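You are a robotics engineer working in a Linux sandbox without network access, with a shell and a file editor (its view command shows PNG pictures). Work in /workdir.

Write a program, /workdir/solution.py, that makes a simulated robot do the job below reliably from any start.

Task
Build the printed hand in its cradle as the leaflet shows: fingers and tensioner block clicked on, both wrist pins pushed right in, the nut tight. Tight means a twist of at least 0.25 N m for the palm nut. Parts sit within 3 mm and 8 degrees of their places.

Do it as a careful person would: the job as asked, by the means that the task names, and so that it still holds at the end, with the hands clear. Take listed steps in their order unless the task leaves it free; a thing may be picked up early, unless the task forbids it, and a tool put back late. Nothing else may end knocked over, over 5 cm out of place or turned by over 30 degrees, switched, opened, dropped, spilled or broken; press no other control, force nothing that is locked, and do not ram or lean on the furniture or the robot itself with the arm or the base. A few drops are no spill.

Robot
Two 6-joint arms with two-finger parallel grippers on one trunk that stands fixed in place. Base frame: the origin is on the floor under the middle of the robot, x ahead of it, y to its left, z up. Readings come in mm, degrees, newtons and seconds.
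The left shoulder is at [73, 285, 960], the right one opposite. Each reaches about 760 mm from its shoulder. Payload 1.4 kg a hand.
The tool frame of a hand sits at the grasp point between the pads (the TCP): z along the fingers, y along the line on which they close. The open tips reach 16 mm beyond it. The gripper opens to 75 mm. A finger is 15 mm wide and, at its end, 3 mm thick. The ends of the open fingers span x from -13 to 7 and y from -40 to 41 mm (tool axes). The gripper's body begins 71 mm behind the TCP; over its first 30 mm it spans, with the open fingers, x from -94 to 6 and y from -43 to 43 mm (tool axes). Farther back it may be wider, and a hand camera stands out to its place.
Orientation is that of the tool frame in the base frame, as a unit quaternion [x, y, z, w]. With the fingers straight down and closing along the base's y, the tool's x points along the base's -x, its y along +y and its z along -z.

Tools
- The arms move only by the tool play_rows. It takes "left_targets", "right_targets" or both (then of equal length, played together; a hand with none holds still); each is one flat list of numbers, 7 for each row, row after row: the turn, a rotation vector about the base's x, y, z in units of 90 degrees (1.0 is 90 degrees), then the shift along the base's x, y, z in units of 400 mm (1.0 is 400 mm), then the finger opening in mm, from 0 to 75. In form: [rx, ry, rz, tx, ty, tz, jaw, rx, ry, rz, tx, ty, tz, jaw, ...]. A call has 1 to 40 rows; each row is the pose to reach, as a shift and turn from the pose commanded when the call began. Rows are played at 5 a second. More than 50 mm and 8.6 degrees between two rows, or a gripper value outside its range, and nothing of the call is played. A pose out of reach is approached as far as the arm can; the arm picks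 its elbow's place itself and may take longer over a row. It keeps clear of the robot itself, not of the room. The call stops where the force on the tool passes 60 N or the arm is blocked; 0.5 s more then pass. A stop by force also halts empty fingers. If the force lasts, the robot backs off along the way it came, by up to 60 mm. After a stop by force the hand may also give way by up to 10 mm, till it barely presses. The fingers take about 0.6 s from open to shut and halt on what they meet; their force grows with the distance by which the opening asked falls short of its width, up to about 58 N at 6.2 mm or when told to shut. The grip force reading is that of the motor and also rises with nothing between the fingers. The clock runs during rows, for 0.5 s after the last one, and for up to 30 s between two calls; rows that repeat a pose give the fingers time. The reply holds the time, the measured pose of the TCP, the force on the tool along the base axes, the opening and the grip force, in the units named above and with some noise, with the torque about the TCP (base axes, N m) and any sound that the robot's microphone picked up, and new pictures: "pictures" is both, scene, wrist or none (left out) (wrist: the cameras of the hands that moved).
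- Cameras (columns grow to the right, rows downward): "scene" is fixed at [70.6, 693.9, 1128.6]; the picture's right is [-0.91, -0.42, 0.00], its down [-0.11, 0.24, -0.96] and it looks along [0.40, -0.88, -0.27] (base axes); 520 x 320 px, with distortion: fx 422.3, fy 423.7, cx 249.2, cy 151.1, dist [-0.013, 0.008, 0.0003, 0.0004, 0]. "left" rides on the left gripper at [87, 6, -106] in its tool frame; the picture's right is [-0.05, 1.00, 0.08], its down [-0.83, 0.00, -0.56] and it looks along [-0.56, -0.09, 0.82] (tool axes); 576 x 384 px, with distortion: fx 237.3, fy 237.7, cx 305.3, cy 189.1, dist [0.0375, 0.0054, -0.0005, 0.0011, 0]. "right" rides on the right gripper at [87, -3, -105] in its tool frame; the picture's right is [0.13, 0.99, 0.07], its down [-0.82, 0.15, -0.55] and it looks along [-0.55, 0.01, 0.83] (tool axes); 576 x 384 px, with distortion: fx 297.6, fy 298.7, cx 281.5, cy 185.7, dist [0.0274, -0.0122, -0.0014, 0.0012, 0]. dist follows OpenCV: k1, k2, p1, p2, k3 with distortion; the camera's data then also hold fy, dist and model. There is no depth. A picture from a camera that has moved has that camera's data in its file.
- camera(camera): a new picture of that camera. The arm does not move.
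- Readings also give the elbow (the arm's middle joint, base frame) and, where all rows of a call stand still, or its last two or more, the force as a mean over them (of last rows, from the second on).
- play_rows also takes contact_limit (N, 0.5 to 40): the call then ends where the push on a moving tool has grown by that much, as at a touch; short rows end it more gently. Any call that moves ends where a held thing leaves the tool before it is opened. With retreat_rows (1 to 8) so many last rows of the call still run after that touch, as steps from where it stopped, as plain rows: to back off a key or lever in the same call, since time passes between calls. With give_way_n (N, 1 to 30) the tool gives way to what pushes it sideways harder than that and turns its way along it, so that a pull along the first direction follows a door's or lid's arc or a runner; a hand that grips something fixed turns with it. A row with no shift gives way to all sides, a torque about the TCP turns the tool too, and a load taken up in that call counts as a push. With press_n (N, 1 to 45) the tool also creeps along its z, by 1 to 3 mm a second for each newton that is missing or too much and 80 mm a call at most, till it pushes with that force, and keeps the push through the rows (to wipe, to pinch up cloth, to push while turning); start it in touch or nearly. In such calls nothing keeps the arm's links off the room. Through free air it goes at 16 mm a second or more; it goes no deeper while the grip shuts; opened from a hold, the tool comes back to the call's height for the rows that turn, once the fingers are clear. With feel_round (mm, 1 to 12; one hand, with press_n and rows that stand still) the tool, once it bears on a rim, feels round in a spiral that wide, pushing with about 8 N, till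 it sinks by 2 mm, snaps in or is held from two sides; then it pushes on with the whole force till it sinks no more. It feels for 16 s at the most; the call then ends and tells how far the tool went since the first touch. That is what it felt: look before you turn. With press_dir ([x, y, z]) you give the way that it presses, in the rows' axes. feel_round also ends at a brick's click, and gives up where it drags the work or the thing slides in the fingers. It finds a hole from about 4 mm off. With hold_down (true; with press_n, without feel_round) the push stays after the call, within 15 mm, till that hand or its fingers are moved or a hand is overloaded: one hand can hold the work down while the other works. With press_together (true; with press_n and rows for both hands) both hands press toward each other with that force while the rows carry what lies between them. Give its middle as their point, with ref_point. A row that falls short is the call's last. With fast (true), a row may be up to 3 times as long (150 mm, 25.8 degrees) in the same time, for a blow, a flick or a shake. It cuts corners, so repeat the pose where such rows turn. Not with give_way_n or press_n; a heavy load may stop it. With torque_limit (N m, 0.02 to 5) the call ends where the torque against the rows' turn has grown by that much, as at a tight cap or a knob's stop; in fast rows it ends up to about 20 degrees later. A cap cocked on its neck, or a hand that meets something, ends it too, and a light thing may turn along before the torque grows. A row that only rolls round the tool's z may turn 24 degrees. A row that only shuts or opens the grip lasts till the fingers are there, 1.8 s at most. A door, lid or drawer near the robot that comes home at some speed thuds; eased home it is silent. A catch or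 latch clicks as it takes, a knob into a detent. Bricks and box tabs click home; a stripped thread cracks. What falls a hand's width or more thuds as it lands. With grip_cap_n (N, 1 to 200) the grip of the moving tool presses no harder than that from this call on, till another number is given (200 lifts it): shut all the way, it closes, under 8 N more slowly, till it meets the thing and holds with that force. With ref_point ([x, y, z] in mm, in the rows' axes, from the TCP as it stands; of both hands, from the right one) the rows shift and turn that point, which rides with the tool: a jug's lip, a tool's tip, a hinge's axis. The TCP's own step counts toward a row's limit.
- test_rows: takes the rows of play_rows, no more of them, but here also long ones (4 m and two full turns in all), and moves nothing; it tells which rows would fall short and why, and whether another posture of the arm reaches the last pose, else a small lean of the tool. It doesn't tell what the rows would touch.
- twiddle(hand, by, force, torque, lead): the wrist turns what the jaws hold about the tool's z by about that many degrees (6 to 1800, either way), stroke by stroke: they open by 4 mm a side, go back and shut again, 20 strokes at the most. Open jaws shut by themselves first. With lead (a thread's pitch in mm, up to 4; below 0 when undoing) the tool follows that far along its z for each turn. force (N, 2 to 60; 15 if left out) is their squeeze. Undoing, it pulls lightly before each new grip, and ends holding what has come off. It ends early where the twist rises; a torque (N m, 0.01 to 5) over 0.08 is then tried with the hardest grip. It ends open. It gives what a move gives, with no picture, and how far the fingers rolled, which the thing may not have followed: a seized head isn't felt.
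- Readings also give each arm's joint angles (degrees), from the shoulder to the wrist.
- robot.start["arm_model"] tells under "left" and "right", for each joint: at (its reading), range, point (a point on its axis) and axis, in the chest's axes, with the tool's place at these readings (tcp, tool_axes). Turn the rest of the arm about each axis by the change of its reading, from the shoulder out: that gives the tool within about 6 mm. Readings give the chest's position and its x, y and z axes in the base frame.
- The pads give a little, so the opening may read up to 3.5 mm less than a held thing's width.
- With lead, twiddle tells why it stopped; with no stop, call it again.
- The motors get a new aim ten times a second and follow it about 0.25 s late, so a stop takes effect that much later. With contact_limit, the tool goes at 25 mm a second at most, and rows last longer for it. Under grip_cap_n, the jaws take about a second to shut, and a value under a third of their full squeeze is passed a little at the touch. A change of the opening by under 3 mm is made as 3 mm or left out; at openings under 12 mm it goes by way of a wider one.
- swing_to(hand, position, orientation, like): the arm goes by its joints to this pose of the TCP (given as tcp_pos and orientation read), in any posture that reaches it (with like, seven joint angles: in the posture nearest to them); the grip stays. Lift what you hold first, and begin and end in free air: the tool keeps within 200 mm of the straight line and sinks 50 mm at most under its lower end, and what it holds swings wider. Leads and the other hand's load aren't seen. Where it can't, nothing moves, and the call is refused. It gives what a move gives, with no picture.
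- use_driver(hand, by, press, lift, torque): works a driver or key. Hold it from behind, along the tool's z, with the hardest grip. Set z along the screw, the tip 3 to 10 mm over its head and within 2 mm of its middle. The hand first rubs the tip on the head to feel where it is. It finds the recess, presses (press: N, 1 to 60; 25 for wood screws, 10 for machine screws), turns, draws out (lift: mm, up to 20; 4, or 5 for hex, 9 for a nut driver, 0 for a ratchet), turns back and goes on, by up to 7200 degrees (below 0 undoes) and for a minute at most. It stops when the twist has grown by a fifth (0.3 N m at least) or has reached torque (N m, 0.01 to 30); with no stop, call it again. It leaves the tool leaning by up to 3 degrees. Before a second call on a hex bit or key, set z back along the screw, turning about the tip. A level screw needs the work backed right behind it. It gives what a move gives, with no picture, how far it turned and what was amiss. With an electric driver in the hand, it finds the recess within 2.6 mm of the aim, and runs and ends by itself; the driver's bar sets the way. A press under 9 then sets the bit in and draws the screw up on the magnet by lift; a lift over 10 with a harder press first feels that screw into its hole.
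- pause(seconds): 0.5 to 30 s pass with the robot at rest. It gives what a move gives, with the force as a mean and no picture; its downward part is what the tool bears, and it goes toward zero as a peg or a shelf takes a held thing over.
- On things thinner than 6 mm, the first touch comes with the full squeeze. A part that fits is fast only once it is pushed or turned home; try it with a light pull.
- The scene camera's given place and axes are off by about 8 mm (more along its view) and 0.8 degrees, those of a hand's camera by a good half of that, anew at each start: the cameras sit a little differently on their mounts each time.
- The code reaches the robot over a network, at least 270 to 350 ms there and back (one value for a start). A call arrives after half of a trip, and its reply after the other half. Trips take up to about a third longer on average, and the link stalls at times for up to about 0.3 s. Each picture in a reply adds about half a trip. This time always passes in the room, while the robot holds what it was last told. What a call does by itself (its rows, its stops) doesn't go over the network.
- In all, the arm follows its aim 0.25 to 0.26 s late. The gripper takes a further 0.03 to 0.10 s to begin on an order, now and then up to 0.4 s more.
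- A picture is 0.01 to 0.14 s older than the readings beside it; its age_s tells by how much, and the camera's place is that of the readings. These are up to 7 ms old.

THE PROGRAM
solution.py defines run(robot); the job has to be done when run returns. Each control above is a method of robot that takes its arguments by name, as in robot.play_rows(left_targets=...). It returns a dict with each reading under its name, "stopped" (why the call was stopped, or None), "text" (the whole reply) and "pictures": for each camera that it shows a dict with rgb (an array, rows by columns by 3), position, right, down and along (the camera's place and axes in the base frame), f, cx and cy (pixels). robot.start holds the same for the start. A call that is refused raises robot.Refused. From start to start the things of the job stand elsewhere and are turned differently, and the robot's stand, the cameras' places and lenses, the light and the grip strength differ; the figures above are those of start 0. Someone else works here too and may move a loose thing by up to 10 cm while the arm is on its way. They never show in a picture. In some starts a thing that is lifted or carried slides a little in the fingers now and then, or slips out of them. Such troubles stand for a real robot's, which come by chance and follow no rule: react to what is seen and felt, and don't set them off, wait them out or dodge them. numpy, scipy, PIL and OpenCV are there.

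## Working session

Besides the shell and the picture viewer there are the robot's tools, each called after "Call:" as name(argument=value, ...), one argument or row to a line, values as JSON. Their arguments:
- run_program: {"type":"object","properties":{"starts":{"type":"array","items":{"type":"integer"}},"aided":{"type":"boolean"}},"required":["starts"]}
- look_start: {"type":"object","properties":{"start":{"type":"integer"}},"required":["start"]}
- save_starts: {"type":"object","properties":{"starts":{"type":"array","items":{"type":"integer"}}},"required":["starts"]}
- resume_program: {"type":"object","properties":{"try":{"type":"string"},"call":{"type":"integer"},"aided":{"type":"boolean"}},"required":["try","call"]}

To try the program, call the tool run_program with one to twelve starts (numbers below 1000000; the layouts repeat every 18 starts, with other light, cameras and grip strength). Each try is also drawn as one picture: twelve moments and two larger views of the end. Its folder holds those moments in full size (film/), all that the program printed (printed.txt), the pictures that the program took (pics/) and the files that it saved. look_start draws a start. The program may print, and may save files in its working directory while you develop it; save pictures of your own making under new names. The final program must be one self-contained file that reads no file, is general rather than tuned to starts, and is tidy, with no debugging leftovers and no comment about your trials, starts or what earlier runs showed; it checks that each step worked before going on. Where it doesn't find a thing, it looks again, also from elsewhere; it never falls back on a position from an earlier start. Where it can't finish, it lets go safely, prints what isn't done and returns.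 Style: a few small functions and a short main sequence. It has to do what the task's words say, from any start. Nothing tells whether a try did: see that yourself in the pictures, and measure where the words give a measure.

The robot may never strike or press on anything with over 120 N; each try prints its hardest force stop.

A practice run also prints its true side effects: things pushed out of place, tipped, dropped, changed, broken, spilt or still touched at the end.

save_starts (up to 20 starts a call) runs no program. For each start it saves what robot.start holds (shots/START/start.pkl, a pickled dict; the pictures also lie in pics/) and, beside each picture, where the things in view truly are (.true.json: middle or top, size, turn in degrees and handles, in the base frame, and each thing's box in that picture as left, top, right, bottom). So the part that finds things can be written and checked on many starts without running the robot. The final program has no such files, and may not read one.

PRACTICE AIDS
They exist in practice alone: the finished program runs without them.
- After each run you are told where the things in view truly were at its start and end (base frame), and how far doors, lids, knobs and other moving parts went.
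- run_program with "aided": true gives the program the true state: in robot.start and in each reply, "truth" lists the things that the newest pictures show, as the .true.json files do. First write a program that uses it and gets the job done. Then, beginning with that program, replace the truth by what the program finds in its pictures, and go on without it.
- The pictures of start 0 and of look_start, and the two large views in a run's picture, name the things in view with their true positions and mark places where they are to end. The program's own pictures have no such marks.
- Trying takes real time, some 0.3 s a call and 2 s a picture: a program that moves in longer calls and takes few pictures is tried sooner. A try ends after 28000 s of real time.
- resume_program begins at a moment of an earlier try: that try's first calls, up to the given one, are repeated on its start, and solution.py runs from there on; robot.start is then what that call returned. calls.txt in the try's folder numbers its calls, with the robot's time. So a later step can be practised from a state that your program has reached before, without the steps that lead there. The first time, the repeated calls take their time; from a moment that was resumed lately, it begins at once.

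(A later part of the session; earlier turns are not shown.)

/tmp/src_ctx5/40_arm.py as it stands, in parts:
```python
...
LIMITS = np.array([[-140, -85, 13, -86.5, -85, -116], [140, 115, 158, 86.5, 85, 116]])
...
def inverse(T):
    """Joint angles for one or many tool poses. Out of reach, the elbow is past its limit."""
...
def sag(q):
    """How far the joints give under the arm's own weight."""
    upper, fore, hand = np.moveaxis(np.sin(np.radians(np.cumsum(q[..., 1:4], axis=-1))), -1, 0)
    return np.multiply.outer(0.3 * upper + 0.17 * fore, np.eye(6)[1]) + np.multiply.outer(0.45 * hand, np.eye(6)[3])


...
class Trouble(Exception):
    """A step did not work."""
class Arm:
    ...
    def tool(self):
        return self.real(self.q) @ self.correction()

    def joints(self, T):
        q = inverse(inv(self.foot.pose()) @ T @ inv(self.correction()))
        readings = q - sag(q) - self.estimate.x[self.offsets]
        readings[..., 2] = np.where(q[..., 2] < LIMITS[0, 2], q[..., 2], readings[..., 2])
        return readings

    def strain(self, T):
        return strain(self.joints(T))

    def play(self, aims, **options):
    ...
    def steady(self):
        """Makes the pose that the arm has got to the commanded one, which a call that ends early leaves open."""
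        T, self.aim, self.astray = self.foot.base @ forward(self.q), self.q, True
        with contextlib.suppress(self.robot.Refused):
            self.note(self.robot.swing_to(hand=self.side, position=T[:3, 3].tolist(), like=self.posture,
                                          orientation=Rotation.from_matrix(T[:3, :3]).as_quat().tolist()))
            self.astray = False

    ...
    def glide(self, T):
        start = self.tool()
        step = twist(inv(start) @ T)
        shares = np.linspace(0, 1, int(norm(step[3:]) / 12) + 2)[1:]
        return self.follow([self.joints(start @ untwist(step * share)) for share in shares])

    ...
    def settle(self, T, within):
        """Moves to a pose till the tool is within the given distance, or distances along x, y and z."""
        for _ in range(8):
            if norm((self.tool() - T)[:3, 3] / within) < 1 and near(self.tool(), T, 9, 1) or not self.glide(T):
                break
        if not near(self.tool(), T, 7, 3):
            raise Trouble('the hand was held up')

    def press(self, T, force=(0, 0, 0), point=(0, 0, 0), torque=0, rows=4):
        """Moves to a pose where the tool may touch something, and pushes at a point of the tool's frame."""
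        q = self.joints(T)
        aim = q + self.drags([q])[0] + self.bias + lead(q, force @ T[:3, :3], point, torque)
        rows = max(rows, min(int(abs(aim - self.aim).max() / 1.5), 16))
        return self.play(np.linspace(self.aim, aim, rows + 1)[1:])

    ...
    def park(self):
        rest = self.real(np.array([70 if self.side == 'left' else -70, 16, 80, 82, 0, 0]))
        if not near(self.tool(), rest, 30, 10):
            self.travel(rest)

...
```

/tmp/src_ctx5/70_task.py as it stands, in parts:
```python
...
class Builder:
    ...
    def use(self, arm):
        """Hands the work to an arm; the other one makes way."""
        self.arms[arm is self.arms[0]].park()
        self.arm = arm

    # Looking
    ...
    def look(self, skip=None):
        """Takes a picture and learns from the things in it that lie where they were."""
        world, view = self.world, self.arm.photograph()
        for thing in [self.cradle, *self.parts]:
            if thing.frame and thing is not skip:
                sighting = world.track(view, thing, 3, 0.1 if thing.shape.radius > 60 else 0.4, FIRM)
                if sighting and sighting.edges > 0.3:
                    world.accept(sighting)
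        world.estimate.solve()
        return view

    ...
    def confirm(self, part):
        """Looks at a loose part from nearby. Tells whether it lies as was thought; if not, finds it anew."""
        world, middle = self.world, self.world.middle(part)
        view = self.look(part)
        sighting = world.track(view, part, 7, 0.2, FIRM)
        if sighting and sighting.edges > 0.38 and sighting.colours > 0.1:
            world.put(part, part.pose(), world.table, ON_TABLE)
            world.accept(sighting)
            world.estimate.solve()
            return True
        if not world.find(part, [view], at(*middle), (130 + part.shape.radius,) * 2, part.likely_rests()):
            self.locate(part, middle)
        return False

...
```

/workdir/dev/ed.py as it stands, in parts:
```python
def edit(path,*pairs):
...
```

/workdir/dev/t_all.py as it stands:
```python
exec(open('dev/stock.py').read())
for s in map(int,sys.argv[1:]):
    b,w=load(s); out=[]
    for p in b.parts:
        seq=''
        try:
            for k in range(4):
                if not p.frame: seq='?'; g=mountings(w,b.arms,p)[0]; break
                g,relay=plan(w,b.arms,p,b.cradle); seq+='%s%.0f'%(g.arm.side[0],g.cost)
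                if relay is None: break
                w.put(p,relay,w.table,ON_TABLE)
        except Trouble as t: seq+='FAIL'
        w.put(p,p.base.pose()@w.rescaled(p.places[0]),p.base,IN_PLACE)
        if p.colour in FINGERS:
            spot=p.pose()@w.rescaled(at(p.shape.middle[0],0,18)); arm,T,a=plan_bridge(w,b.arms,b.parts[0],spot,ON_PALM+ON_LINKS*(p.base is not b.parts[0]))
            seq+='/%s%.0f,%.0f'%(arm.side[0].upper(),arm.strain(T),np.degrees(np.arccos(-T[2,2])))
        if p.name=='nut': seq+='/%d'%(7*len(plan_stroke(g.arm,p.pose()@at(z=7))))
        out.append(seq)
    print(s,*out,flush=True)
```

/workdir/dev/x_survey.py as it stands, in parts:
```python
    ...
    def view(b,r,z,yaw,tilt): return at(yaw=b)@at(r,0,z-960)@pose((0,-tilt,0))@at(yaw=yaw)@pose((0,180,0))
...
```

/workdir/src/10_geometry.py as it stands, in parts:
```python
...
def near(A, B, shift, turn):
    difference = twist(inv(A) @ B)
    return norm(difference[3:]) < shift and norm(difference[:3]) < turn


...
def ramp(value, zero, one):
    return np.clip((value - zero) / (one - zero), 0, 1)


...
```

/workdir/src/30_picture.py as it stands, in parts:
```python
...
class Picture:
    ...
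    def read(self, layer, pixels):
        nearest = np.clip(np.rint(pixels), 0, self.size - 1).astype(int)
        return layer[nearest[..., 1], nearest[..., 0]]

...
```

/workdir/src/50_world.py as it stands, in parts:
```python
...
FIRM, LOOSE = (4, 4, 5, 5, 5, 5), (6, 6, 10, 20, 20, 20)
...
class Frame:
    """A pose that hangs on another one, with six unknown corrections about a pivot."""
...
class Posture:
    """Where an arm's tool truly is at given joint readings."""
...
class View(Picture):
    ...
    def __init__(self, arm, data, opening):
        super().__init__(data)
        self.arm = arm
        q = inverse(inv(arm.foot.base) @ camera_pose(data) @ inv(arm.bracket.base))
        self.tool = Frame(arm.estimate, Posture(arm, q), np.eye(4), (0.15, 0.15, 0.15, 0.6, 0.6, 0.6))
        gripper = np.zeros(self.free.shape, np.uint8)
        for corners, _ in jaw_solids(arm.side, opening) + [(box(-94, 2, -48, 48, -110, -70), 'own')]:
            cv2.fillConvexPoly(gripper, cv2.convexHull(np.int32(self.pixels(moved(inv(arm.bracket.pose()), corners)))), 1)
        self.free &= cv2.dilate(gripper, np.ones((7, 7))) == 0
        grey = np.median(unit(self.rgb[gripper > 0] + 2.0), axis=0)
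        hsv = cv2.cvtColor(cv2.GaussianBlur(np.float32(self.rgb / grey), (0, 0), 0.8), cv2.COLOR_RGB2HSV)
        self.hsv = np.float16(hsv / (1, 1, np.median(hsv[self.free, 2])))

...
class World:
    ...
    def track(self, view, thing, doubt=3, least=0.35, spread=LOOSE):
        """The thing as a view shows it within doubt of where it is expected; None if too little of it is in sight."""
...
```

```bash
cd /workdir && python3 - <<'E'
exec(open('dev/ed.py').read())
edit('src/40_arm.py',
('''        readings = q - sag(q) - self.estimate.x[self.offsets]
        readings[..., 2] = np.where(q[..., 2] < LIMITS[0, 2], q[..., 2], readings[..., 2])
        return readings

    def strain(self, T):
        return strain(self.joints(T))
''','''        return q - sag(q) - self.estimate.x[self.offsets]

    def strain(self, T):
        """The cost of a pose, which has to be within reach both as it is read and as it truly is."""
        q = self.joints(T)
        q[..., 2] = np.minimum(q[..., 2], inverse(inv(self.foot.base) @ T)[..., 2])
        return strain(q)
'''),
(('        for _ in range(8):\n            if norm((self.tool() - T)','    def press'),
'''        for leeway in (1, 1, 1, 1, 1, 1, 1.3, 1.6, 2, 3):
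            if norm((self.tool() - T)[:3, 3] / within) < leeway and near(self.tool(), T, 7, leeway) or not self.glide(T):
                break
        if not near(self.tool(), T, 7, 3):
            raise Trouble('the hand was held up')

'''))
edit('src/50_world.py',
('''        self.tool = Frame(arm.estimate, Posture(arm, q), np.eye(4), (0.15, 0.15, 0.15, 0.6, 0.6, 0.6))
''','''        self.stretch = ramp(q[2], 45, 20) ** 2  # the readings are least true with the elbow nearly straight
        self.tool = Frame(arm.estimate, Posture(arm, q), np.eye(4), np.repeat([0.15 + self.stretch / 3, 0.6 + 6 * self.stretch], 3))
'''))
edit('src/70_task.py',
("world.track(view, thing, 3, 0.1 if","world.track(view, thing, 3 + 9 * view.stretch, 0.1 if"),
("world.track(view, part, 7, 0.2, FIRM)","world.track(view, part, 7 + 5 * view.stretch, 0.2, FIRM)"),
('''        self.arms[arm is self.arms[0]].park()
        self.arm = arm
''','''        if arm is not self.arm:
            self.arm.park()
            self.arm = arm
            arm.steady()
'''))
E
dev/build.sh dev
(python3 dev/t_all.py 18 19 20 21 22 23 & python3 dev/t_all.py 24 25 26 29 30 32; wait) | sort
```

```text
  #0 BRIDGE left [-38.5 52.7 0.1] [-22 63 42 51 -20 -35]
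  #0 BRIDGE left [-41.6 -55.1 2.5] [-13 59 47 62 -2 -16]
  #0 BRIDGE left [-44.2 -58.5 2.7] [-3 45 69 59 -0 -8]
  #0 BRIDGE left [-46.5 -59.2 2.4] [-8 47 67 56 -2 -13]
  #0 BRIDGE left [-49.0 56.6 2.4] [-12 55 52 66 -9 -37]
  #0 BRIDGE left [-49.1 49.8 2.5] [-22 62 42 61 -21 -44]
  #0 BRIDGE left [-50.1 45.7 2.4] [-9 56 51 69 -10 -49]
  #0 BRIDGE left [-51.8 -48.2 2.4] [-11 55 52 65 4 28]
  #0 BRIDGE left [-52.1 52.8 2.7] [-9 53 55 69 -8 -38]
  #0 BRIDGE left [-52.2 -46.1 2.4] [-14 57 48 68 5 34]
  #0 BRIDGE left [-52.2 47.6 2.5] [-21 61 45 60 -28 -54]
  #0 BRIDGE left [-53.2 -54.0 0.1] [-14 65 38 51 18 29]
  #0 BRIDGE left [-53.9 -50.2 2.5] [-14 64 37 64 12 27]
  #0 BRIDGE left [-54.3 51.4 0.1] [-22 66 38 56 -32 -51]
  #0 BRIDGE left [-54.4 -48.0 2.5] [-15 61 44 56 17 33]
  #0 BRIDGE left [-55.3 50.5 2.7] [-6 54 53 71 -9 -45]
  #0 BRIDGE left [-55.5 -43.5 2.7] [-8 53 54 70 6 37]
  #0 BRIDGE left [-56.0 -28.0 0.1] [-10 55 50 67 18 60]
  #0 BRIDGE left [-57.2 -41.1 2.7] [-11 55 51 72 7 44]
  #0 BRIDGE left [-58.0 -27.4 0.1] [-7 56 49 67 17 57]
  #0 BRIDGE left [-58.3 -0.0 0.1] [-6 46 70 57 4 41]
  #0 BRIDGE left [-60.7 0.0 0.1] [-10 58 48 65 10 39]
  #0 BRIDGE left [-61.3 0.0 0.1] [-40 58 45 51 0 -1]
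  #0 BRIDGE left [-64.4 0.0 0.1] [-2 44 72 61 6 46]
  #0 BRIDGE left [-65.6 24.5 0.1] [-12 54 53 69 -15 -65]
  #0 BRIDGE left [-69.7 0.0 0.1] [-10 58 47 72 7 73]
  #0 BRIDGE left [-71.3 21.5 2.4] [-15 57 48 72 -16 -73]
  #0 BRIDGE left [-71.4 21.8 0.1] [-12 59 45 72 -16 -77]
  #0 BRIDGE left [-71.7 -23.0 0.1] [-7 63 44 55 34 55]
  #0 BRIDGE left [-73.2 0.0 0.1] [-33 62 43 39 25 35]
  #0 BRIDGE left [-75.4 -0.0 0.1] [-10 59 45 73 13 79]
  #0 BRIDGE left [-76.9 -0.0 0.1] [-4 55 50 75 14 80]
  #0 BRIDGE right [-41.1 -54.5 2.5] [-1 42 78 52 1 -10]
  #0 BRIDGE right [-41.5 -54.9 2.5] [11 34 92 43 3 -4]
  #0 BRIDGE right [-42.0 -55.7 2.5] [27 60 42 68 5 8]
  #0 BRIDGE right [-42.4 -56.1 2.6] [4 40 82 48 1 -6]
  #0 BRIDGE right [-43.7 -57.9 2.6] [12 46 68 54 4 -8]
  #0 BRIDGE right [-45.3 -57.7 2.4] [-3 27 101 46 -0 -6]
  #0 BRIDGE right [-45.3 -57.7 2.4] [-3 30 101 42 0 -11]
  #0 BRIDGE right [-45.5 -58.0 2.4] [10 32 95 44 3 -4]
  #0 BRIDGE right [-45.7 -58.2 2.4] [11 54 52 60 2 -2]
  #0 BRIDGE right [-47.8 55.2 2.4] [-9 32 92 52 -7 -32]
  #0 BRIDGE right [-47.8 55.2 2.4] [-9 34 93 49 -7 -37]
  #0 BRIDGE right [-48.0 55.4 2.4] [4 37 86 51 -4 -30]
  #0 BRIDGE right [-48.2 55.7 2.4] [4 55 52 57 -10 -27]
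  #0 BRIDGE right [-48.5 -48.6 0.1] [11 62 40 60 19 38]
  #0 BRIDGE right [-48.5 49.2 2.5] [-7 49 67 61 -7 -39]
  #0 BRIDGE right [-48.9 44.6 2.4] [-5 35 92 51 -8 -49]
  #0 BRIDGE right [-48.9 44.6 2.4] [-6 33 91 54 -8 -44]
  #0 BRIDGE right [-48.9 49.6 2.5] [4 38 84 49 -5 -35]
  #0 BRIDGE right [-49.1 44.8 2.4] [7 37 85 53 -6 -42]
  #0 BRIDGE right [-49.3 45.0 2.4] [6 59 44 64 -14 -39]
  #0 BRIDGE right [-49.5 50.3 2.5] [19 56 51 59 -9 -21]
  #0 BRIDGE right [-49.9 50.7 2.6] [-3 46 70 56 -7 -35]
  #0 BRIDGE right [-50.9 -45.0 2.4] [-12 33 90 53 6 38]
  #0 BRIDGE right [-50.9 -45.0 2.4] [-12 36 91 50 7 33]
  #0 BRIDGE right [-50.9 26.9 2.5] [21 61 41 66 -22 -50]
  #0 BRIDGE right [-51.1 -45.2 2.4] [1 38 84 53 9 40]
  #0 BRIDGE right [-51.3 48.5 0.1] [5 62 40 59 -17 -39]
  #0 BRIDGE right [-51.4 -45.4 2.4] [7 61 41 68 18 46]
  #0 BRIDGE right [-51.5 52.3 2.6] [6 52 56 62 -4 -37]
  #0 BRIDGE right [-51.6 47.1 2.5] [-4 49 65 63 -8 -47]
  #0 BRIDGE right [-52.0 -55.6 2.4] [-9 32 92 51 5 29]
  #0 BRIDGE right [-52.0 -55.6 2.4] [-9 35 93 48 5 24]
  #0 BRIDGE right [-52.0 47.4 2.5] [7 39 82 51 -6 -42]
  #0 BRIDGE right [-52.2 -55.9 2.4] [4 37 86 51 8 31]
  #0 BRIDGE right [-52.5 -56.1 2.4] [9 58 47 62 15 36]
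  #0 BRIDGE right [-52.7 48.1 2.5] [21 60 42 64 -11 -29]
  #0 BRIDGE right [-53.1 48.4 2.6] [1 47 69 58 -7 -43]
  #0 BRIDGE right [-53.3 -49.6 2.5] [-6 49 66 61 7 31]
  #0 BRIDGE right [-53.7 -47.5 2.5] [-9 50 64 63 7 36]
  #0 BRIDGE right [-53.7 -50.0 2.5] [5 39 83 50 8 35]
  #0 BRIDGE right [-54.2 -47.9 2.5] [1 39 82 52 9 40]
  #0 BRIDGE right [-54.5 -50.7 2.5] [29 57 50 61 29 51]
  #0 BRIDGE right [-54.5 25.7 0.1] [-1 56 52 70 -8 -68]
  #0 BRIDGE right [-54.8 50.0 2.6] [9 54 53 64 -5 -45]
  #0 BRIDGE right [-54.8 51.9 0.1] [19 57 52 46 -16 -29]
  #0 BRIDGE right [-54.9 -43.0 2.6] [7 53 54 64 10 38]
  #0 BRIDGE right [-54.9 -51.1 2.6] [-2 46 70 56 7 35]
  #0 BRIDGE right [-54.9 25.9 0.1] [10 45 71 57 -7 -63]
  #0 BRIDGE right [-55.3 -48.9 2.6] [-5 48 68 57 8 40]
  #0 BRIDGE right [-55.4 -27.7 0.1] [3 58 44 67 16 59]
  #0 BRIDGE right [-55.6 26.2 0.1] [17 63 41 56 -32 -53]
  #0 BRIDGE right [-56.1 26.5 0.1] [4 54 57 65 -8 -64]
  #0 BRIDGE right [-57.1 -50.4 2.6] [4 54 52 65 10 38]
  #0 BRIDGE right [-57.9 27.3 0.1] [10 60 42 69 -11 -68]
  #0 BRIDGE right [-59.6 -48.6 0.1] [10 61 44 57 27 49]
  #0 BRIDGE right [-59.9 -45.6 2.4] [-1 29 98 47 2 10]
  #0 BRIDGE right [-59.9 -45.6 2.4] [-1 32 98 44 3 5]
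  #0 BRIDGE right [-60.0 0.0 0.1] [0 41 81 54 7 44]
  #0 BRIDGE right [-60.2 -45.7 2.4] [11 34 91 47 5 12]
  #0 BRIDGE right [-60.4 -46.0 2.4] [13 59 44 65 6 14]
  #0 BRIDGE right [-60.5 -0.0 0.1] [13 33 93 46 8 50]
  #0 BRIDGE right [-61.1 43.1 0.1] [3 62 38 66 -13 -42]
  #0 BRIDGE right [-61.8 0.0 0.1] [5 39 84 49 7 49]
  #0 BRIDGE right [-63.7 0.0 0.1] [14 44 70 56 9 46]
  #0 BRIDGE right [-69.5 21.0 2.4] [-10 35 88 59 -10 -66]
  #0 BRIDGE right [-69.5 21.0 2.4] [-10 37 88 56 -9 -71]
  #0 BRIDGE right [-69.6 21.3 0.1] [-6 36 86 58 -9 -70]
  #0 BRIDGE right [-69.7 21.0 2.4] [3 39 81 58 -7 -64]
  #0 BRIDGE right [-69.9 -0.0 0.1] [-13 38 88 57 9 80]
  #0 BRIDGE right [-69.9 21.4 0.1] [7 40 80 57 -6 -68]
  #0 BRIDGE right [-71.7 0.0 0.1] [-4 51 62 67 9 76]
  #0 BRIDGE right [-72.0 13.2 2.5] [2 41 79 56 -8 -71]
  #0 BRIDGE right [-72.2 0.0 0.1] [7 41 78 57 10 81]
  #0 BRIDGE right [-72.9 13.4 2.5] [14 61 41 70 -24 -60]
  #0 BRIDGE right [-73.3 22.1 2.5] [-8 52 60 68 -9 -68]
  #0 BRIDGE right [-73.5 -0.0 0.1] [-10 38 87 56 9 77]
  #0 BRIDGE right [-73.5 0.0 0.1] [-10 36 86 59 8 82]
  #0 BRIDGE right [-73.5 13.5 2.6] [-4 49 64 65 -9 -72]
  #0 BRIDGE right [-73.8 -0.0 0.1] [-10 53 59 70 9 84]
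  #0 BRIDGE right [-73.8 -0.0 0.1] [1 49 66 62 9 80]
  #0 BRIDGE right [-73.8 0.0 0.1] [3 40 80 59 11 84]
  #0 BRIDGE right [-73.8 4.3 2.6] [4 56 48 72 -7 -82]
  #0 BRIDGE right [-74.4 0.0 0.1] [-1 41 78 58 10 87]
  #0 BRIDGE right [-76.0 -0.0 0.1] [-1 50 63 65 -8 -87]
  #0 BRIDGE right [-76.0 4.7 2.4] [-6 35 88 60 9 83]
  #0 BRIDGE right [-76.0 4.7 2.4] [-6 37 88 58 9 78]
  #0 BRIDGE right [-76.1 -0.0 0.1] [9 57 48 71 11 78]
  #0 BRIDGE right [-76.3 4.7 2.4] [7 40 81 60 11 85]
#0 t=1 PLAN green link at [379 -56 744 120 0] right cost 2 w 16 lean 12  
#0 t=1 PLAN green link at [617 -126 743 95 0] right cost 8 w 52 lean 30  relay [379 -56 744 120 0]
#0 t=1 PLAN palm at [279 -88 744 14 0] right cost 3 w 15 lean 0  
#0 t=10 PLAN green tip at [308 115 742 91 0] right cost 2 w 14 lean 12  
#0 t=10 PLAN green tip at [536 424 746 -15 0] left cost 3 w 16 lean 18  
#0 t=10 PLAN green tip at [631 380 746 -65 0] left cost 9 w 42 lean 30  relay [536 424 746 -15 0]
#0 t=10 PLAN orange link at [541 -125 742 114 0] right cost 8 w 14 lean 6  
#0 t=10 PLAN purple link at [312 -554 742 -164 0] right cost 11 w 14 lean -6  
#0 t=10 PLAN red link at [472 -541 742 -2 1] right cost 2 w 14 lean 12  
#0 t=10 PLAN yellow link at [525 -460 742 75 0] right cost 2 w 14 lean 12  
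#0 t=10 PLAN yellow link at [580 -467 742 109 0] right cost 2 w 14 lean 24  relay [525 -460 742 75 0]
#0 t=10 PLAN yellow tip at [398 -12 746 45 0] left cost 3 w 16 lean 18  
#0 t=10 PLAN yellow tip at [626 -44 746 128 0] right cost 12 w 49 lean 36  relay [398 -12 746 45 0]
#0 t=11 PLAN orange tip at [304 67 746 121 0] right cost 0 w 16 lean 12  relay [412 25 746 -15 0]
#0 t=11 PLAN orange tip at [412 25 746 -15 0] left cost 3 w 16 lean 18  
#0 t=11 PLAN red tip at [501 75 746 -60 0] left cost 3 w 16 lean 18  
#0 t=11 PLAN red tip at [584 101 746 -106 0] left cost 7 w 49 lean 24  relay [501 75 746 -60 0]
#0 t=11 PLAN yellow tip at [237 -274 742 162 0] right cost 6 w 14 lean 0  relay [358 -427 742 -120 0]
#0 t=11 PLAN yellow tip at [358 -427 742 -120 0] right cost 2 w 14 lean 12  
#0 t=12 PLAN cover at [494 560 746 84 0] left cost 5 w 53 lean 18  
#0 t=12 PLAN orange tip at [286 59 742 -162 0] left cost 2 w 14 lean -0  relay [342 65 742 60 0]
#0 t=12 PLAN orange tip at [342 65 742 60 0] right cost 2 w 14 lean 12  
#0 t=12 PLAN purple tip at [403 551 746 -60 0] left cost 3 w 16 lean 12  
#0 t=12 PLAN purple tip at [404 551 746 -165 0] left cost 0 w 16 lean 12  relay [403 551 746 -60 0]
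#0 t=12 PLAN tendon bar at [352 36 746 -175 0] left cost 3 w 48 lean 12  
#0 t=13 PLAN nut at [370 -80 746 15 0] left cost 1 w 25 lean -0  
#0 t=13 PLAN nut at [466 -165 746 -122 0] right cost 0 w 25 lean 0  relay [370 -80 746 15 0]
#0 t=13 PLAN purple tip at [417 -411 742 76 0] right cost 2 w 14 lean 12  
#0 t=13 PLAN red tip at [350 -507 742 -160 0] right cost 0 w 14 lean 12  relay [358 -507 742 -120 0]
#0 t=13 PLAN red tip at [358 -507 742 -120 0] right cost 2 w 14 lean 12  
#0 t=14 PLAN cover at [417 -48 742 -159 0] right cost 5 w 47 lean 12  
#0 t=14 PLAN cuff at [259 -103 742 -71 0] right cost 9 w 13 lean -6  
#0 t=14 PLAN cuff at [448 528 746 -75 0] left cost 6 w 14 lean 6  
#0 t=14 PLAN cuff at [575 647 746 168 0] left cost 13 w 6 lean 42  relay [448 528 746 -75 0]
#0 t=14 PLAN first wrist pin at [272 -16 754 133 0] left cost 4 w 19 lean -6  
#0 t=14 PLAN first wrist pin at [574 -557 749 31 0] right cost 17 w 17 lean -30  
#0 t=14 PLAN nut at [303 -620 742 -122 0] right cost 1 w 22 lean 0  
#0 t=14 PLAN tendon bar at [328 -775 742 -147 0] right cost 5 w 12 lean 24  relay [370 -700 742 180 0]
#0 t=14 PLAN tendon bar at [370 -700 742 180 0] right cost 3 w 43 lean 18  
#0 t=15 PLAN second wrist pin at [445 104 754 125 0] left cost 6 w 19 lean 0  relay [448 78 755 45 0]
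#0 t=15 PLAN second wrist pin at [448 78 755 45 0] left cost 2 w 19 lean -24  
#0 t=15 PLAN tensioner block at [449 -61 747 175 0] left cost 3 w 28 lean 24  
#0 t=16 PLAN green link at [236 -290 736 -107 0] right cost 14 w 15 lean 18  
#0 t=16 PLAN palm at [312 -66 736 170 0] right cost 4 w 60 lean 12  relay [351 -96 736 120 0]
#0 t=16 PLAN palm at [351 -96 736 120 0] right cost 2 w 14 lean 6  
#0 t=16 PLAN second wrist pin at [491 -102 749 105 0] right cost 3 w 17 lean -12  
#0 t=16 PLAN second wrist pin at [499 -198 749 -89 0] right cost 23 w 17 lean -6 (12, 0, 0) relay [491 -102 749 105 0]
#0 t=16 PLAN tensioner block at [218 -4 742 -11 0] right cost 4 w 24 lean -0  
#0 t=16 PLAN yellow link at [384 123 736 95 0] right cost 4 w 15 lean 24  
#0 t=17 PLAN green link at [370 -663 749 -90 0] right cost 2 w 14 lean 12  
#0 t=17 PLAN green link at [429 -713 749 -155 0] right cost 6 w 46 lean 24  relay [370 -663 749 -90 0]
#0 t=17 PLAN orange link at [486 -544 736 -135 0] right cost 2 w 15 lean 12  
#0 t=17 PLAN orange link at [552 -689 736 -152 0] right cost 13 w 59 lean 36  relay [486 -544 736 -135 0]
#0 t=17 PLAN palm at [300 -187 749 143 0] right cost 7 w 13 lean 0  
#0 t=17 PLAN red link at [579 -331 736 -150 0] right cost 0 w 15 lean 12  relay [380 -422 736 -120 0]
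#0 t=18 PLAN orange link at [230 -484 749 28 1] right cost 2 w 14 lean 12  
#0 t=18 PLAN purple link at [422 -508 736 -135 0] right cost 2 w 15 lean 12  
#0 t=18 PLAN purple link at [429 -517 736 161 0] right cost 0 w 15 lean 12  relay [422 -508 736 -135 0]
#0 t=18 PLAN red link at [380 -422 736 -120 0] right cost 2 w 15 lean 12  
#0 t=18 PLAN red link at [401 123 749 136 0] left cost 0 w 14 lean 12  relay [420 3 749 60 0]
#0 t=18 PLAN red link at [420 3 749 60 0] right cost 2 w 14 lean 12  
#0 t=18 PLAN yellow link at [433 -501 749 84 1] right cost 3 w 14 lean 6  
#0 t=19 PLAN green tip at [230 -761 736 49 0] right cost 0 w 15 lean 12  relay [341 -629 736 45 0]
#0 t=19 PLAN green tip at [260 -595 749 101 0] right cost 0 w 14 lean 12  relay [341 -634 749 -150 0]
#0 t=19 PLAN green tip at [341 -629 736 45 0] right cost 2 w 15 lean 12  
#0 t=19 PLAN green tip at [341 -634 749 -150 0] right cost 2 w 14 lean 12  
#0 t=19 PLAN purple link at [223 37 749 -25 0] right cost 3 w 14 lean 0  
#0 t=19 PLAN yellow tip at [275 109 736 -31 0] right cost 4 w 15 lean -0  
#0 t=2 PLAN green link at [357 134 749 64 0] right cost 4 w 14 lean 24  
#0 t=2 PLAN orange link at [387 -97 744 135 0] right cost 2 w 16 lean 12  
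#0 t=2 PLAN orange link at [440 -118 744 -173 0] right cost 0 w 16 lean 12  relay [387 -97 744 135 0]
#0 t=2 PLAN palm at [418 -67 749 -165 0] left cost 3 w 13 lean 24  relay [434 -25 749 75 0]
#0 t=2 PLAN palm at [434 -25 749 75 0] right cost 4 w 13 lean 6  
#0 t=2 PLAN red link at [535 -484 744 76 0] right cost 4 w 16 lean 12  
#0 t=2 PLAN yellow link at [323 -428 744 -138 0] right cost 2 w 16 lean 12  
#0 t=2 PLAN yellow link at [512 -530 749 30 0] right cost 4 w 14 lean 24  
#0 t=2 PLAN yellow link at [618 -512 749 74 0] right cost 10 w 54 lean 36  relay [512 -530 749 30 0]
#0 t=20 PLAN orange tip at [343 27 736 135 0] right cost 2 w 15 lean 12  
#0 t=20 PLAN orange tip at [371 -541 749 -93 0] right cost 2 w 14 lean 12  
#0 t=20 PLAN orange tip at [597 145 736 -138 0] left cost 6 w 49 lean 24  relay [343 27 736 135 0]
#0 t=20 PLAN red tip at [402 48 736 135 0] right cost 2 w 15 lean 12  
#0 t=20 PLAN red tip at [417 64 736 -179 0] left cost 0 w 15 lean 12  relay [402 48 736 135 0]
#0 t=20 PLAN yellow tip at [430 5 749 90 0] right cost 2 w 14 lean 12  
#0 t=20 PLAN yellow tip at [528 48 749 135 0] left cost 0 w 14 lean 18  relay [430 5 749 90 0]
#0 t=21 PLAN cover at [338 12 749 -11 0] right cost 5 w 46 lean 12  
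#0 t=21 PLAN cover at [424 -52 736 76 0] right cost 5 w 49 lean 12  
#0 t=21 PLAN nut at [388 -92 749 -168 0] right cost 1 w 22 lean 0  
#0 t=21 PLAN purple tip at [184 -331 749 -1 0] right cost 11 w 14 lean 6  
#0 t=21 PLAN purple tip at [501 -382 736 -177 0] right cost 3 w 15 lean 12  relay [533 -408 736 -105 0]
#0 t=21 PLAN purple tip at [533 -408 736 -105 0] right cost 2 w 15 lean 12  
#0 t=21 PLAN red tip at [202 -533 749 -132 0] right cost 2 w 14 lean 12  
#0 t=21 PLAN tendon bar at [360 -467 749 13 0] right cost 4 w 43 lean 18  
#0 t=21 PLAN tendon bar at [366 -700 736 -13 0] right cost 3 w 45 lean 12  
#0 t=22 PLAN cuff at [461 -99 749 104 1] right cost 6 w 13 lean 12  
#0 t=22 PLAN cuff at [483 -42 736 15 0] right cost 5 w 14 lean 12  
#0 t=22 PLAN cuff at [584 28 736 18 2] right cost 10 w 14 lean 36  relay [483 -42 736 15 0]
#0 t=22 PLAN first wrist pin at [440 -223 756 -110 0] right cost 3 w 17 lean -12  
#0 t=22 PLAN first wrist pin at [478 -469 743 76 0] right cost 2 w 18 lean -24  
#0 t=22 PLAN green link at [273 129 733 1 0] right cost 4 w 14 lean 6  
#0 t=22 PLAN nut at [299 -559 736 -15 0] right cost 1 w 23 lean -0  
#0 t=22 PLAN palm at [215 -127 733 17 0] right cost 6 w 13 lean -6  
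#0 t=22 PLAN second wrist pin at [319 -534 756 -121 0] right cost 3 w 17 lean -12  
#0 t=22 PLAN tensioner block at [249 -724 749 158 0] right cost 2 w 24 lean 6  
< truncated lines 224-261 >
...14 w 24 lean 36  relay [503 482 737 -15 0]
#0 t=29 PLAN cuff at [627 12 733 -30 1] left cost 12 w 13 lean 42  relay [465 -75 733 -45 0]
#0 t=29 PLAN first wrist pin at [227 4 740 146 0] right cost 3 w 17 lean -12  
#0 t=29 PLAN nut at [282 -488 733 103 0] right cost 1 w 22 lean -0  
#0 t=29 PLAN nut at [354 -40 737 -72 0] left cost 2 w 23 lean 0  
#0 t=29 PLAN tendon bar at [183 -350 733 -85 0] right cost 19 w 12 lean -6  relay [350 -500 733 180 0]
#0 t=29 PLAN tendon bar at [308 -348 737 85 0] right cost 0 w 46 lean 12  relay [410 -80 737 -30 0]
#0 t=29 PLAN tendon bar at [350 -500 733 180 0] right cost 3 w 43 lean 18  
#0 t=29 PLAN tendon bar at [410 -80 737 -30 0] left cost 2 w 46 lean 18  
#0 t=3 PLAN green tip at [555 1 744 51 0] right cost 8 w 16 lean 30  
#0 t=3 PLAN purple link at [342 101 744 -167 0] right cost 0 w 16 lean 12  relay [358 92 744 -45 0]
#0 t=3 PLAN purple link at [358 92 744 -45 0] right cost 2 w 16 lean 12  
#0 t=3 PLAN purple link at [409 -370 749 172 0] right cost 0 w 14 lean 12  relay [434 -385 749 -105 0]
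#0 t=3 PLAN purple link at [434 -385 749 -105 0] right cost 2 w 14 lean 12  
#0 t=3 PLAN red link at [511 -380 749 -0 0] right cost 4 w 14 lean 24  
#0 t=3 PLAN red link at [569 -346 749 174 0] right cost 6 w 52 lean 12  relay [511 -380 749 0 0]
#0 t=3 PLAN yellow tip at [287 -314 744 -106 1] right cost 5 w 16 lean 17  
#0 t=30 PLAN first wrist pin at [428 -2 744 45 0] left cost 7 w 18 lean -6  
#0 t=30 PLAN first wrist pin at [458 -7 744 4 0] right cost 9 w 18 lean 6  relay [428 -2 744 45 0]
#0 t=30 PLAN green link at [539 -91 735 -71 0] right cost 4 w 49 lean 18  relay [498 -88 735 -45 0]
#0 t=30 PLAN palm at [308 -131 735 -25 0] right cost 2 w 14 lean 6  
#0 t=30 PLAN second wrist pin at [255 -570 740 -106 0] right cost 9 w 17 lean -36  
#0 t=30 PLAN second wrist pin at [428 -2 744 45 0] left cost 2 w 18 lean -24  
#0 t=30 PLAN second wrist pin at [591 39 744 165 0] right cost 59 w 26 lean 48  relay [428 -2 744 45 0]
#0 t=30 PLAN tensioner block at [397 305 737 156 0] left cost 10 w 26 lean 18  
#0 t=31 PLAN green link at [498 -88 735 -45 0] right cost 2 w 15 lean 12  
#0 t=31 PLAN orange link at [459 -21 735 -60 0] right cost 2 w 15 lean 12  
#0 t=31 PLAN orange link at [508 -18 735 -163 0] right cost 0 w 15 lean 18  relay [459 -21 735 -60 0]
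#0 t=31 PLAN yellow link at [452 -518 735 -104 0] right cost 2 w 15 lean 12  
#0 t=32 PLAN green link at [376 -409 744 14 0] right cost 3 w 15 lean 18  
#0 t=32 PLAN green tip at [451 -486 735 14 0] right cost 2 w 15 lean 12  
#0 t=32 PLAN palm at [374 193 744 75 0] right cost 8 w 61 lean 30  relay [493 -499 744 -75 0]
#0 t=32 PLAN palm at [493 -499 744 -75 0] right cost 4 w 14 lean 12  
#0 t=32 PLAN palm at [635 296 744 -156 0] left cost 3 w 14 lean 30  relay [374 193 744 75 0]
#0 t=32 PLAN purple link at [362 -648 735 -135 0] right cost 2 w 15 lean 12  
#0 t=32 PLAN purple link at [364 -653 735 166 0] right cost 0 w 15 lean 12  relay [362 -648 735 -135 0]
#0 t=32 PLAN red link at [252 -573 735 -141 0] right cost 2 w 15 lean 12  
#0 t=33 PLAN orange link at [284 -31 745 88 1] right cost 4 w 15 lean 24  
#0 t=33 PLAN orange tip at [255 -430 734 67 0] right cost 3 w 15 lean 12  
#0 t=33 PLAN red link at [405 -380 744 75 0] right cost 4 w 15 lean 24  
#0 t=33 PLAN red link at [446 -426 745 -149 0] right cost 0 w 15 lean 12  relay [405 -380 744 75 0]
#0 t=33 PLAN red tip at [527 -459 735 -1 0] right cost 3 w 15 lean 18  
#0 t=33 PLAN yellow link at [510 -298 744 -90 0] right cost 4 w 15 lean 24  
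#0 t=33 PLAN yellow link at [548 -309 744 -128 0] right cost 0 w 15 lean 12  relay [510 -298 744 -90 0]
#0 t=33 PLAN yellow tip at [478 -74 735 120 0] right cost 2 w 15 lean 12  
#0 t=33 PLAN yellow tip at [583 -220 735 -122 0] right cost 1 w 15 lean 18  relay [478 -74 735 120 0]
#0 t=34 PLAN cover at [439 -137 735 -77 0] right cost 5 w 49 lean 12  
#0 t=34 PLAN cuff at [499 69 734 62 3] right cost 11 w 13 lean 30  
#0 t=34 PLAN first wrist pin at [250 -318 742 -94 0] right cost 2 w 18 lean -24  
#0 t=34 PLAN green tip at [472 -400 744 -64 0] right cost 5 w 15 lean 24  
#0 t=34 PLAN nut at [271 47 735 -97 0] right cost 1 w 23 lean 0  
#0 t=34 PLAN purple link at [326 -473 744 -56 0] right cost 3 w 15 lean 18  
#0 t=34 PLAN purple tip at [383 -585 735 -8 0] right cost 2 w 15 lean 12  
#0 t=34 PLAN tendon bar at [477 -723 735 101 0] right cost 14 w 45 lean 30  
#0 t=34 PLAN yellow tip at [407 -520 744 100 0] right cost 0 w 15 lean 12  relay [442 -514 744 60 0]
#0 t=34 PLAN yellow tip at [442 -514 744 60 0] right cost 6 w 15 lean 30  
#0 t=35 PLAN orange tip at [309 -271 745 -128 0] right cost 0 w 15 lean 12  relay [390 -262 744 -90 0]
#0 t=35 PLAN orange tip at [390 -262 744 -90 0] right cost 8 w 15 lean 30  
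#0 t=35 PLAN purple tip at [445 -232 745 -55 0] right cost 4 w 15 lean 24  
#0 t=35 PLAN red tip at [272 -193 745 -70 0] right cost 8 w 15 lean 30  
#0 t=35 PLAN second wrist pin at [471 -538 742 -105 0] right cost 2 w 18 lean -12  
#0 t=35 PLAN second wrist pin at [480 -543 742 93 0] right cost 10 w 18 lean 6  relay [471 -538 742 -105 0]
#0 t=35 PLAN tensioner block at [294 -460 735 -19 0] right cost 2 w 26 lean 6  
#0 t=36 PLAN green link at [500 -457 733 108 0] right cost 0 w 16 lean 12  relay [519 -464 733 -120 0]
#0 t=36 PLAN green link at [519 -464 733 -120 0] right cost 1 w 16 lean 12  
#0 t=36 PLAN orange link at [407 -496 733 83 0] right cost 2 w 16 lean 6  
#0 t=36 PLAN palm at [239 -148 733 -2 0] right cost 5 w 14 lean -6  
#0 t=36 PLAN tendon bar at [268 106 745 179 1] right cost 2 w 46 lean -0  relay [410 -260 744 -75 0]
#0 t=36 PLAN tendon bar at [410 -260 744 -75 0] right cost 2 w 46 lean 12  
#0 t=36 PLAN yellow link at [306 -623 733 -125 0] right cost 1 w 16 lean 12  
#0 t=37 PLAN cover at [356 56 744 15 0] right cost 5 w 50 lean 12  
#0 t=37 PLAN cover at [666 142 744 122 1] left cost 53 w 50 lean 36 (0, 0, -20) relay [356 56 744 15 0]
#0 t=37 PLAN nut at [350 60 744 -150 0] right cost 3 w 23 lean -0  
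#0 t=37 PLAN nut at [595 124 744 -59 0] left cost 6 w 23 lean 24  relay [350 60 744 -150 0]
#0 t=37 PLAN purple link at [415 -632 733 -30 0] right cost 1 w 16 lean 12  
#0 t=37 PLAN purple link at [574 -643 733 33 0] right cost 14 w 48 lean 42  relay [415 -632 733 -30 0]
#0 t=37 PLAN red link at [388 -700 733 43 0] right cost 6 w 16 lean 6  
#0 t=38 PLAN cuff at [426 113 744 60 0] right cost 9 w 14 lean 30  
#0 t=38 PLAN cuff at [480 92 744 168 1] left cost 3 w 14 lean 12  relay [426 113 744 60 0]
#0 t=38 PLAN first wrist pin at [371 78 752 120 0] right cost 2 w 18 lean -24  
#0 t=38 PLAN first wrist pin at [483 290 752 75 0] left cost 1 w 18 lean -12  relay [371 78 752 120 0]
#0 t=38 PLAN green tip at [421 31 733 45 0] right cost 1 w 16 lean 12  
#0 t=38 PLAN green tip at [430 162 733 -131 0] left cost 0 w 16 lean 12  relay [421 31 733 45 0]
#0 t=38 PLAN yellow tip at [376 -564 733 102 0] right cost 0 w 16 lean 12  relay [378 -566 733 -120 0]
#0 t=38 PLAN yellow tip at [378 -566 733 -120 0] right cost 1 w 16 lean 12  
#0 t=39 PLAN orange tip at [479 -544 733 -113 0] right cost 1 w 16 lean 12  
#0 t=39 PLAN red tip at [289 -25 733 162 0] right cost 2 w 16 lean 12  
#0 t=39 PLAN second wrist pin at [339 148 752 142 0] left cost 0 w 18 lean -18  relay [351 98 752 120 0]
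#0 t=39 PLAN second wrist pin at [351 98 752 120 0] right cost 12 w 18 lean -6  
#0 t=39 PLAN tensioner block at [615 -415 745 -18 0] right cost 6 w 26 lean 30  
#0 t=4 PLAN green tip at [436 -71 749 120 0] right cost 4 w 14 lean 24  
#0 t=4 PLAN green tip at [631 -139 749 89 0] right cost 10 w 38 lean 36  relay [436 -71 749 120 0]
#0 t=4 PLAN orange tip at [413 89 749 4 0] right cost 6 w 14 lean 30  
#0 t=4 PLAN orange tip at [469 -721 744 -63 0] right cost 10 w 16 lean 30  
#0 t=4 PLAN red tip at [410 63 744 90 0] right cost 3 w 16 lean 18  
#0 t=4 PLAN red tip at [504 107 744 155 0] left cost 0 w 16 lean 12  relay [410 63 744 90 0]
#0 t=4 PLAN yellow tip at [514 -433 749 -99 0] right cost 5 w 14 lean 30  
#0 t=40 PLAN green link at [282 -27 742 134 0] right cost 0 w 15 lean 12  relay [361 5 742 60 0]
#0 t=40 PLAN green link at [361 5 742 60 0] left cost 1 w 15 lean 12  
#0 t=40 PLAN purple tip at [278 -365 733 -161 0] right cost 16 w 16 lean -6 (-12, 0, 0) relay [433 -468 733 -105 0]
#0 t=40 PLAN purple tip at [433 -468 733 -105 0] right cost 1 w 16 lean 12  
#0 t=40 PLAN yellow link at [295 -193 742 -20 0] right cost 0 w 15 lean 12  relay [372 -30 742 -30 0]
#0 t=40 PLAN yellow link at [372 -30 742 -30 0] left cost 1 w 15 lean 12  
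#0 t=41 PLAN cover at [442 -121 733 174 0] right cost 5 w 50 lean 12  
#0 t=41 PLAN cuff at [463 -2 733 15 0] right cost 5 w 14 lean 12  
#0 t=41 PLAN cuff at [648 10 733 -23 1] left cost 16 w 14 lean 48  relay [463 -2 733 15 0]
#0 t=41 PLAN nut at [241 67 734 -125 0] right cost 1 w 24 lean -0  
#0 t=41 PLAN orange link at [399 -41 742 -60 0] left cost 1 w 15 lean 12  
#0 t=41 PLAN orange link at [469 -76 742 -129 0] right cost 0 w 15 lean 12  relay [399 -41 742 -60 0]
#0 t=41 PLAN red link at [407 -50 742 -150 0] left cost 1 w 15 lean 12  
#0 t=41 PLAN red link at [620 -83 742 120 0] right cost 9 w 53 lean 30  relay [407 -50 742 -150 0]
#0 t=41 PLAN tendon bar at [339 -495 733 85 0] right cost 3 w 46 lean 11  
#0 t=42 PLAN first wrist pin at [348 101 741 -15 0] right cost 2 w 18 lean -24  
#0 t=42 PLAN first wrist pin at [366 55 741 -102 0] left cost 0 w 18 lean -18  relay [348 101 741 -15 0]
#0 t=42 PLAN green tip at [398 -77 742 -15 0] left cost 2 w 15 lean 18  
#0 t=42 PLAN green tip at [589 -206 742 20 0] right cost 1 w 15 lean 24  relay [398 -77 742 -15 0]
#0 t=42 PLAN purple link at [482 371 742 15 0] left cost 1 w 15 lean 12  
#0 t=42 PLAN second wrist pin at [493 -88 741 -70 0] right cost 3 w 18 lean -12  
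#0 t=42 PLAN tensioner block at [285 -526 733 27 0] right cost 3 w 26 lean 12  
#0 t=42 PLAN yellow tip at [405 576 742 -10 0] left cost 2 w 15 lean 18  
#0 t=43 PLAN orange tip at [315 333 742 -151 0] left cost 0 w 15 lean 6  relay [442 548 742 135 0]
#0 t=43 PLAN orange tip at [442 548 742 135 0] left cost 2 w 15 lean 18  
#0 t=43 PLAN red tip at [297 -72 742 -115 0] left cost 2 w 15 lean 18  
#0 t=44 PLAN cover at [546 434 742 115 0] left cost 5 w 48 lean 12  
#0 t=44 PLAN cuff at [388 454 742 71 2] left cost 5 w 13 lean 12  
#0 t=44 PLAN nut at [290 89 742 -137 0] left cost 1 w 22 lean 0  
#0 t=44 PLAN purple tip at [459 377 742 15 0] left cost 1 w 15 lean 12  
#0 t=44 PLAN purple tip at [616 321 742 -89 0] left cost 6 w 37 lean 24  relay [459 377 742 15 0]
#0 t=45 PLAN first wrist pin at [442 -2 749 60 0] left cost 5 w 17 lean -6  
#0 t=45 PLAN second wrist pin at [433 119 749 95 0] left cost 2 w 17 lean -12  
#0 t=45 PLAN tensioner block at [563 96 742 47 0] left cost 9 w 25 lean 30  
#0 t=5 PLAN cover at [521 -58 749 97 0] right cost 7 w 47 lean 18  
#0 t=5 PLAN red tip at [437 -637 749 -163 0] right cost 0 w 14 lean 12  relay [462 -513 749 60 0]
#0 t=5 PLAN red tip at [462 -513 749 60 0] right cost 5 w 14 lean 30  
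#0 t=6 PLAN cover at [439 -19 743 -7 0] right cost 5 w 52 lean 12  
#0 t=6 PLAN cuff at [683 105 749 -66 0] left cost 31 w 22 lean 54  relay [448 -33 749 -75 0]
#0 t=6 PLAN nut at [419 209 749 -178 0] left cost 0 w 22 lean -0  relay [430 20 749 -120 0]
#0 t=6 PLAN nut at [430 20 749 -120 0] right cost 1 w 22 lean 0  
#0 t=6 PLAN purple tip at [357 -103 744 15 0] right cost 2 w 16 lean 12  
#0 t=6 PLAN purple tip at [622 -177 744 -104 0] right cost 21 w 40 lean 24 (-12, 0, 0) relay [357 -103 744 15 0]
#0 t=6 PLAN tendon bar at [381 -659 744 105 1] right cost 3 w 48 lean 13  
#0 t=7 PLAN cuff at [448 -33 749 -75 0] right cost 7 w 13 lean -0  
#0 t=7 PLAN first wrist pin at [456 -573 756 -160 0] right cost 10 w 17 lean 6  relay [471 -538 756 -105 0]
#0 t=7 PLAN first wrist pin at [471 -538 756 -105 0] right cost 2 w 17 lean -12  
#0 t=7 PLAN nut at [510 -520 744 -150 0] right cost 2 w 24 lean -0  
#0 t=7 PLAN nut at [595 -625 744 150 0] right cost 16 w 24 lean 36  relay [510 -520 744 -150 0]
#0 t=7 PLAN second wrist pin at [409 -550 756 -39 0] right cost 6 w 17 lean 0  relay [448 -542 756 45 0]
#0 t=7 PLAN second wrist pin at [448 -542 756 45 0] right cost 3 w 17 lean -12  
#0 t=8 PLAN cuff at [424 34 744 45 0] right cost 5 w 14 lean 12  
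#0 t=8 PLAN cuff at [616 169 743 -64 1] left cost 11 w 14 lean 36  relay [424 34 744 45 0]
#0 t=8 PLAN first wrist pin at [497 -400 752 132 0] right cost 8 w 19 lean -6  
#0 t=8 PLAN green link at [270 333 746 90 0] left cost 4 w 16 lean 12  
#0 t=8 PLAN palm at [405 484 746 -91 0] left cost 10 w 15 lean -6  
#0 t=8 PLAN second wrist pin at [437 -425 752 166 0] right cost 4 w 19 lean -6  
#0 t=8 PLAN tensioner block at [345 -499 749 -94 0] right cost 1 w 25 lean 12  
#0 t=8 PLAN tensioner block at [449 -573 744 -112 0] right cost 3 w 27 lean 12  
#0 t=9 PLAN orange link at [283 -109 746 -75 0] left cost 3 w 16 lean 12  
#0 t=9 PLAN palm at [400 57 742 90 0] right cost 4 w 13 lean 12  
#0 t=9 PLAN palm at [544 38 742 114 0] left cost 3 w 13 lean 24  relay [400 57 742 90 0]
#0 t=9 PLAN purple link at [583 139 746 47 0] left cost 16 w 16 lean 30  
#0 t=9 PLAN red link at [291 560 746 -24 0] left cost 3 w 16 lean 12  
#0 t=9 PLAN yellow link at [516 418 746 105 0] left cost 3 w 16 lean 12  
#0 t=9 PLAN yellow link at [637 226 746 119 0] left cost 9 w 60 lean 30  relay [516 418 746 105 0]
18 r3 r8r2/R0,9 r2/R0,9 r0r2/R0,9 r4/R0,9 r0r2/R0,9 r8/R1,9 r5/R2,15 r10/R3,15 l0r3/R1,9 r21r2/R0,9 r3 r5 r16r2/245 l11r5 r8 r4 r3
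19 l3r4 ?/R0,9 r2r2/R0,9 r8/R0,9 r2/R0,9 r11/R0,9 r2/R0,9 r6r2/R0,9 l2r2/R0,9 r0r2/R0,9 r2/R0,9 r5r3 r5 r1/238 r9 r17 r23r3 r4
20 r7 r6r2/R0,9 r3/R0,9 r2/R0,9 l0r2/R0,9 r3/R0,9 r0r2/R0,9 l0r2/R0,9 r2/R0,9 r2/R0,9 r11/R0,9 r4 r5 r1/238 r6 r3 r3 r2
21 r6 r4/R0,9 r2/R0,9 r2/R0,9 r3/R0,9 r2/R0,9 r2/R0,9 r2/R0,9 r0r2/R0,9 r2/R0,9 r9r2/R0,9 r19r3 r5 r1/245 l12r6 r3 r9 ?
22 r2 r4r2/R0,9 r2/R0,9 r0r2/R0,9 r2/R0,9 r0r2/R0,9 r2/R0,9 r1r2/R0,9 r3/R0,9 r3/R0,9 r2/R0,9 r14 r5 r1/238 r11 r2 r10r2 r2
23 r5 r0r1/R0,9 r1/R0,9 r2/R0,9 r6/R0,9 r14r1/R0,9 l0r1/R0,9 r0r1/R0,9 r1/R0,9 r2/R0,9 r16r1/R0,9 r3 r5 r1/238 l16r5 l0r2 r3 r3
24 l3r4 r4/R0,21 r10r4/R0,21 ?/R1,21 r6r4/R0,21 r0r2/R0,15 r10r4/R1,21 r5/R1,27 r6/R0,33 r0r5/R1,27 ?/R0,15 ? r7 l0r1/238 l31r7 r10r2 r6r3 r1
25 l10 l4/L0,9 l9l3/L0,9 l3/L0,9 l3/L0,9 l16/L0,9 l9l3/L0,15 r12l3/L0,21 r0l3/L0,21 l7l3/L0,15 l0l3/L0,9 l3 l5 r0l1/238 l13l6 l4 l6l2 l3
26 r4r2 r14/R0,9 r4/R0,9 r13r2/R0,9 r0r2/R0,9 r0r2/R0,9 r0r2/R0,9 r4/R0,9 l6r2/R0,9 l0r2/R0,9 r3r2/R0,9 r3 r5 r1/245 r10r5 r2 r3r2 r2
29 l3 l5/L0,27 r0l5/L0,33 r0l5/L0,27 l0l4/L1,21 r0l3/L0,15 l8/L1,33 r0l12/L1,39 r0l11/L1,33 r6l7/L0,39 l31l3/L0,15 r0l2 l10 l2/238 l14l5 r9l7 r59l2 l10
30 l3r8r4 r3/R0,21 r0r4/R0,21 r4/R1,27 r0r4/R0,33 r3/R0,15 r5/R1,27 r0r6/R0,33 r0r8/R1,39 r8/L3,39 r4/L1,21 r2r2 l53r5 l6r3/238 l3r9 l1r2 l0r12 r6
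32 ? r0l1/L0,9 r0l1/L0,9 r0l1/L0,9 r9l1/L0,9 l1/L0,9 r1l2/L0,15 l2/L0,15 l0l2/L0,15 l2/L0,9 l6l1/L0,9 ? l5 l1/245 l5 l5 l2 l9
```

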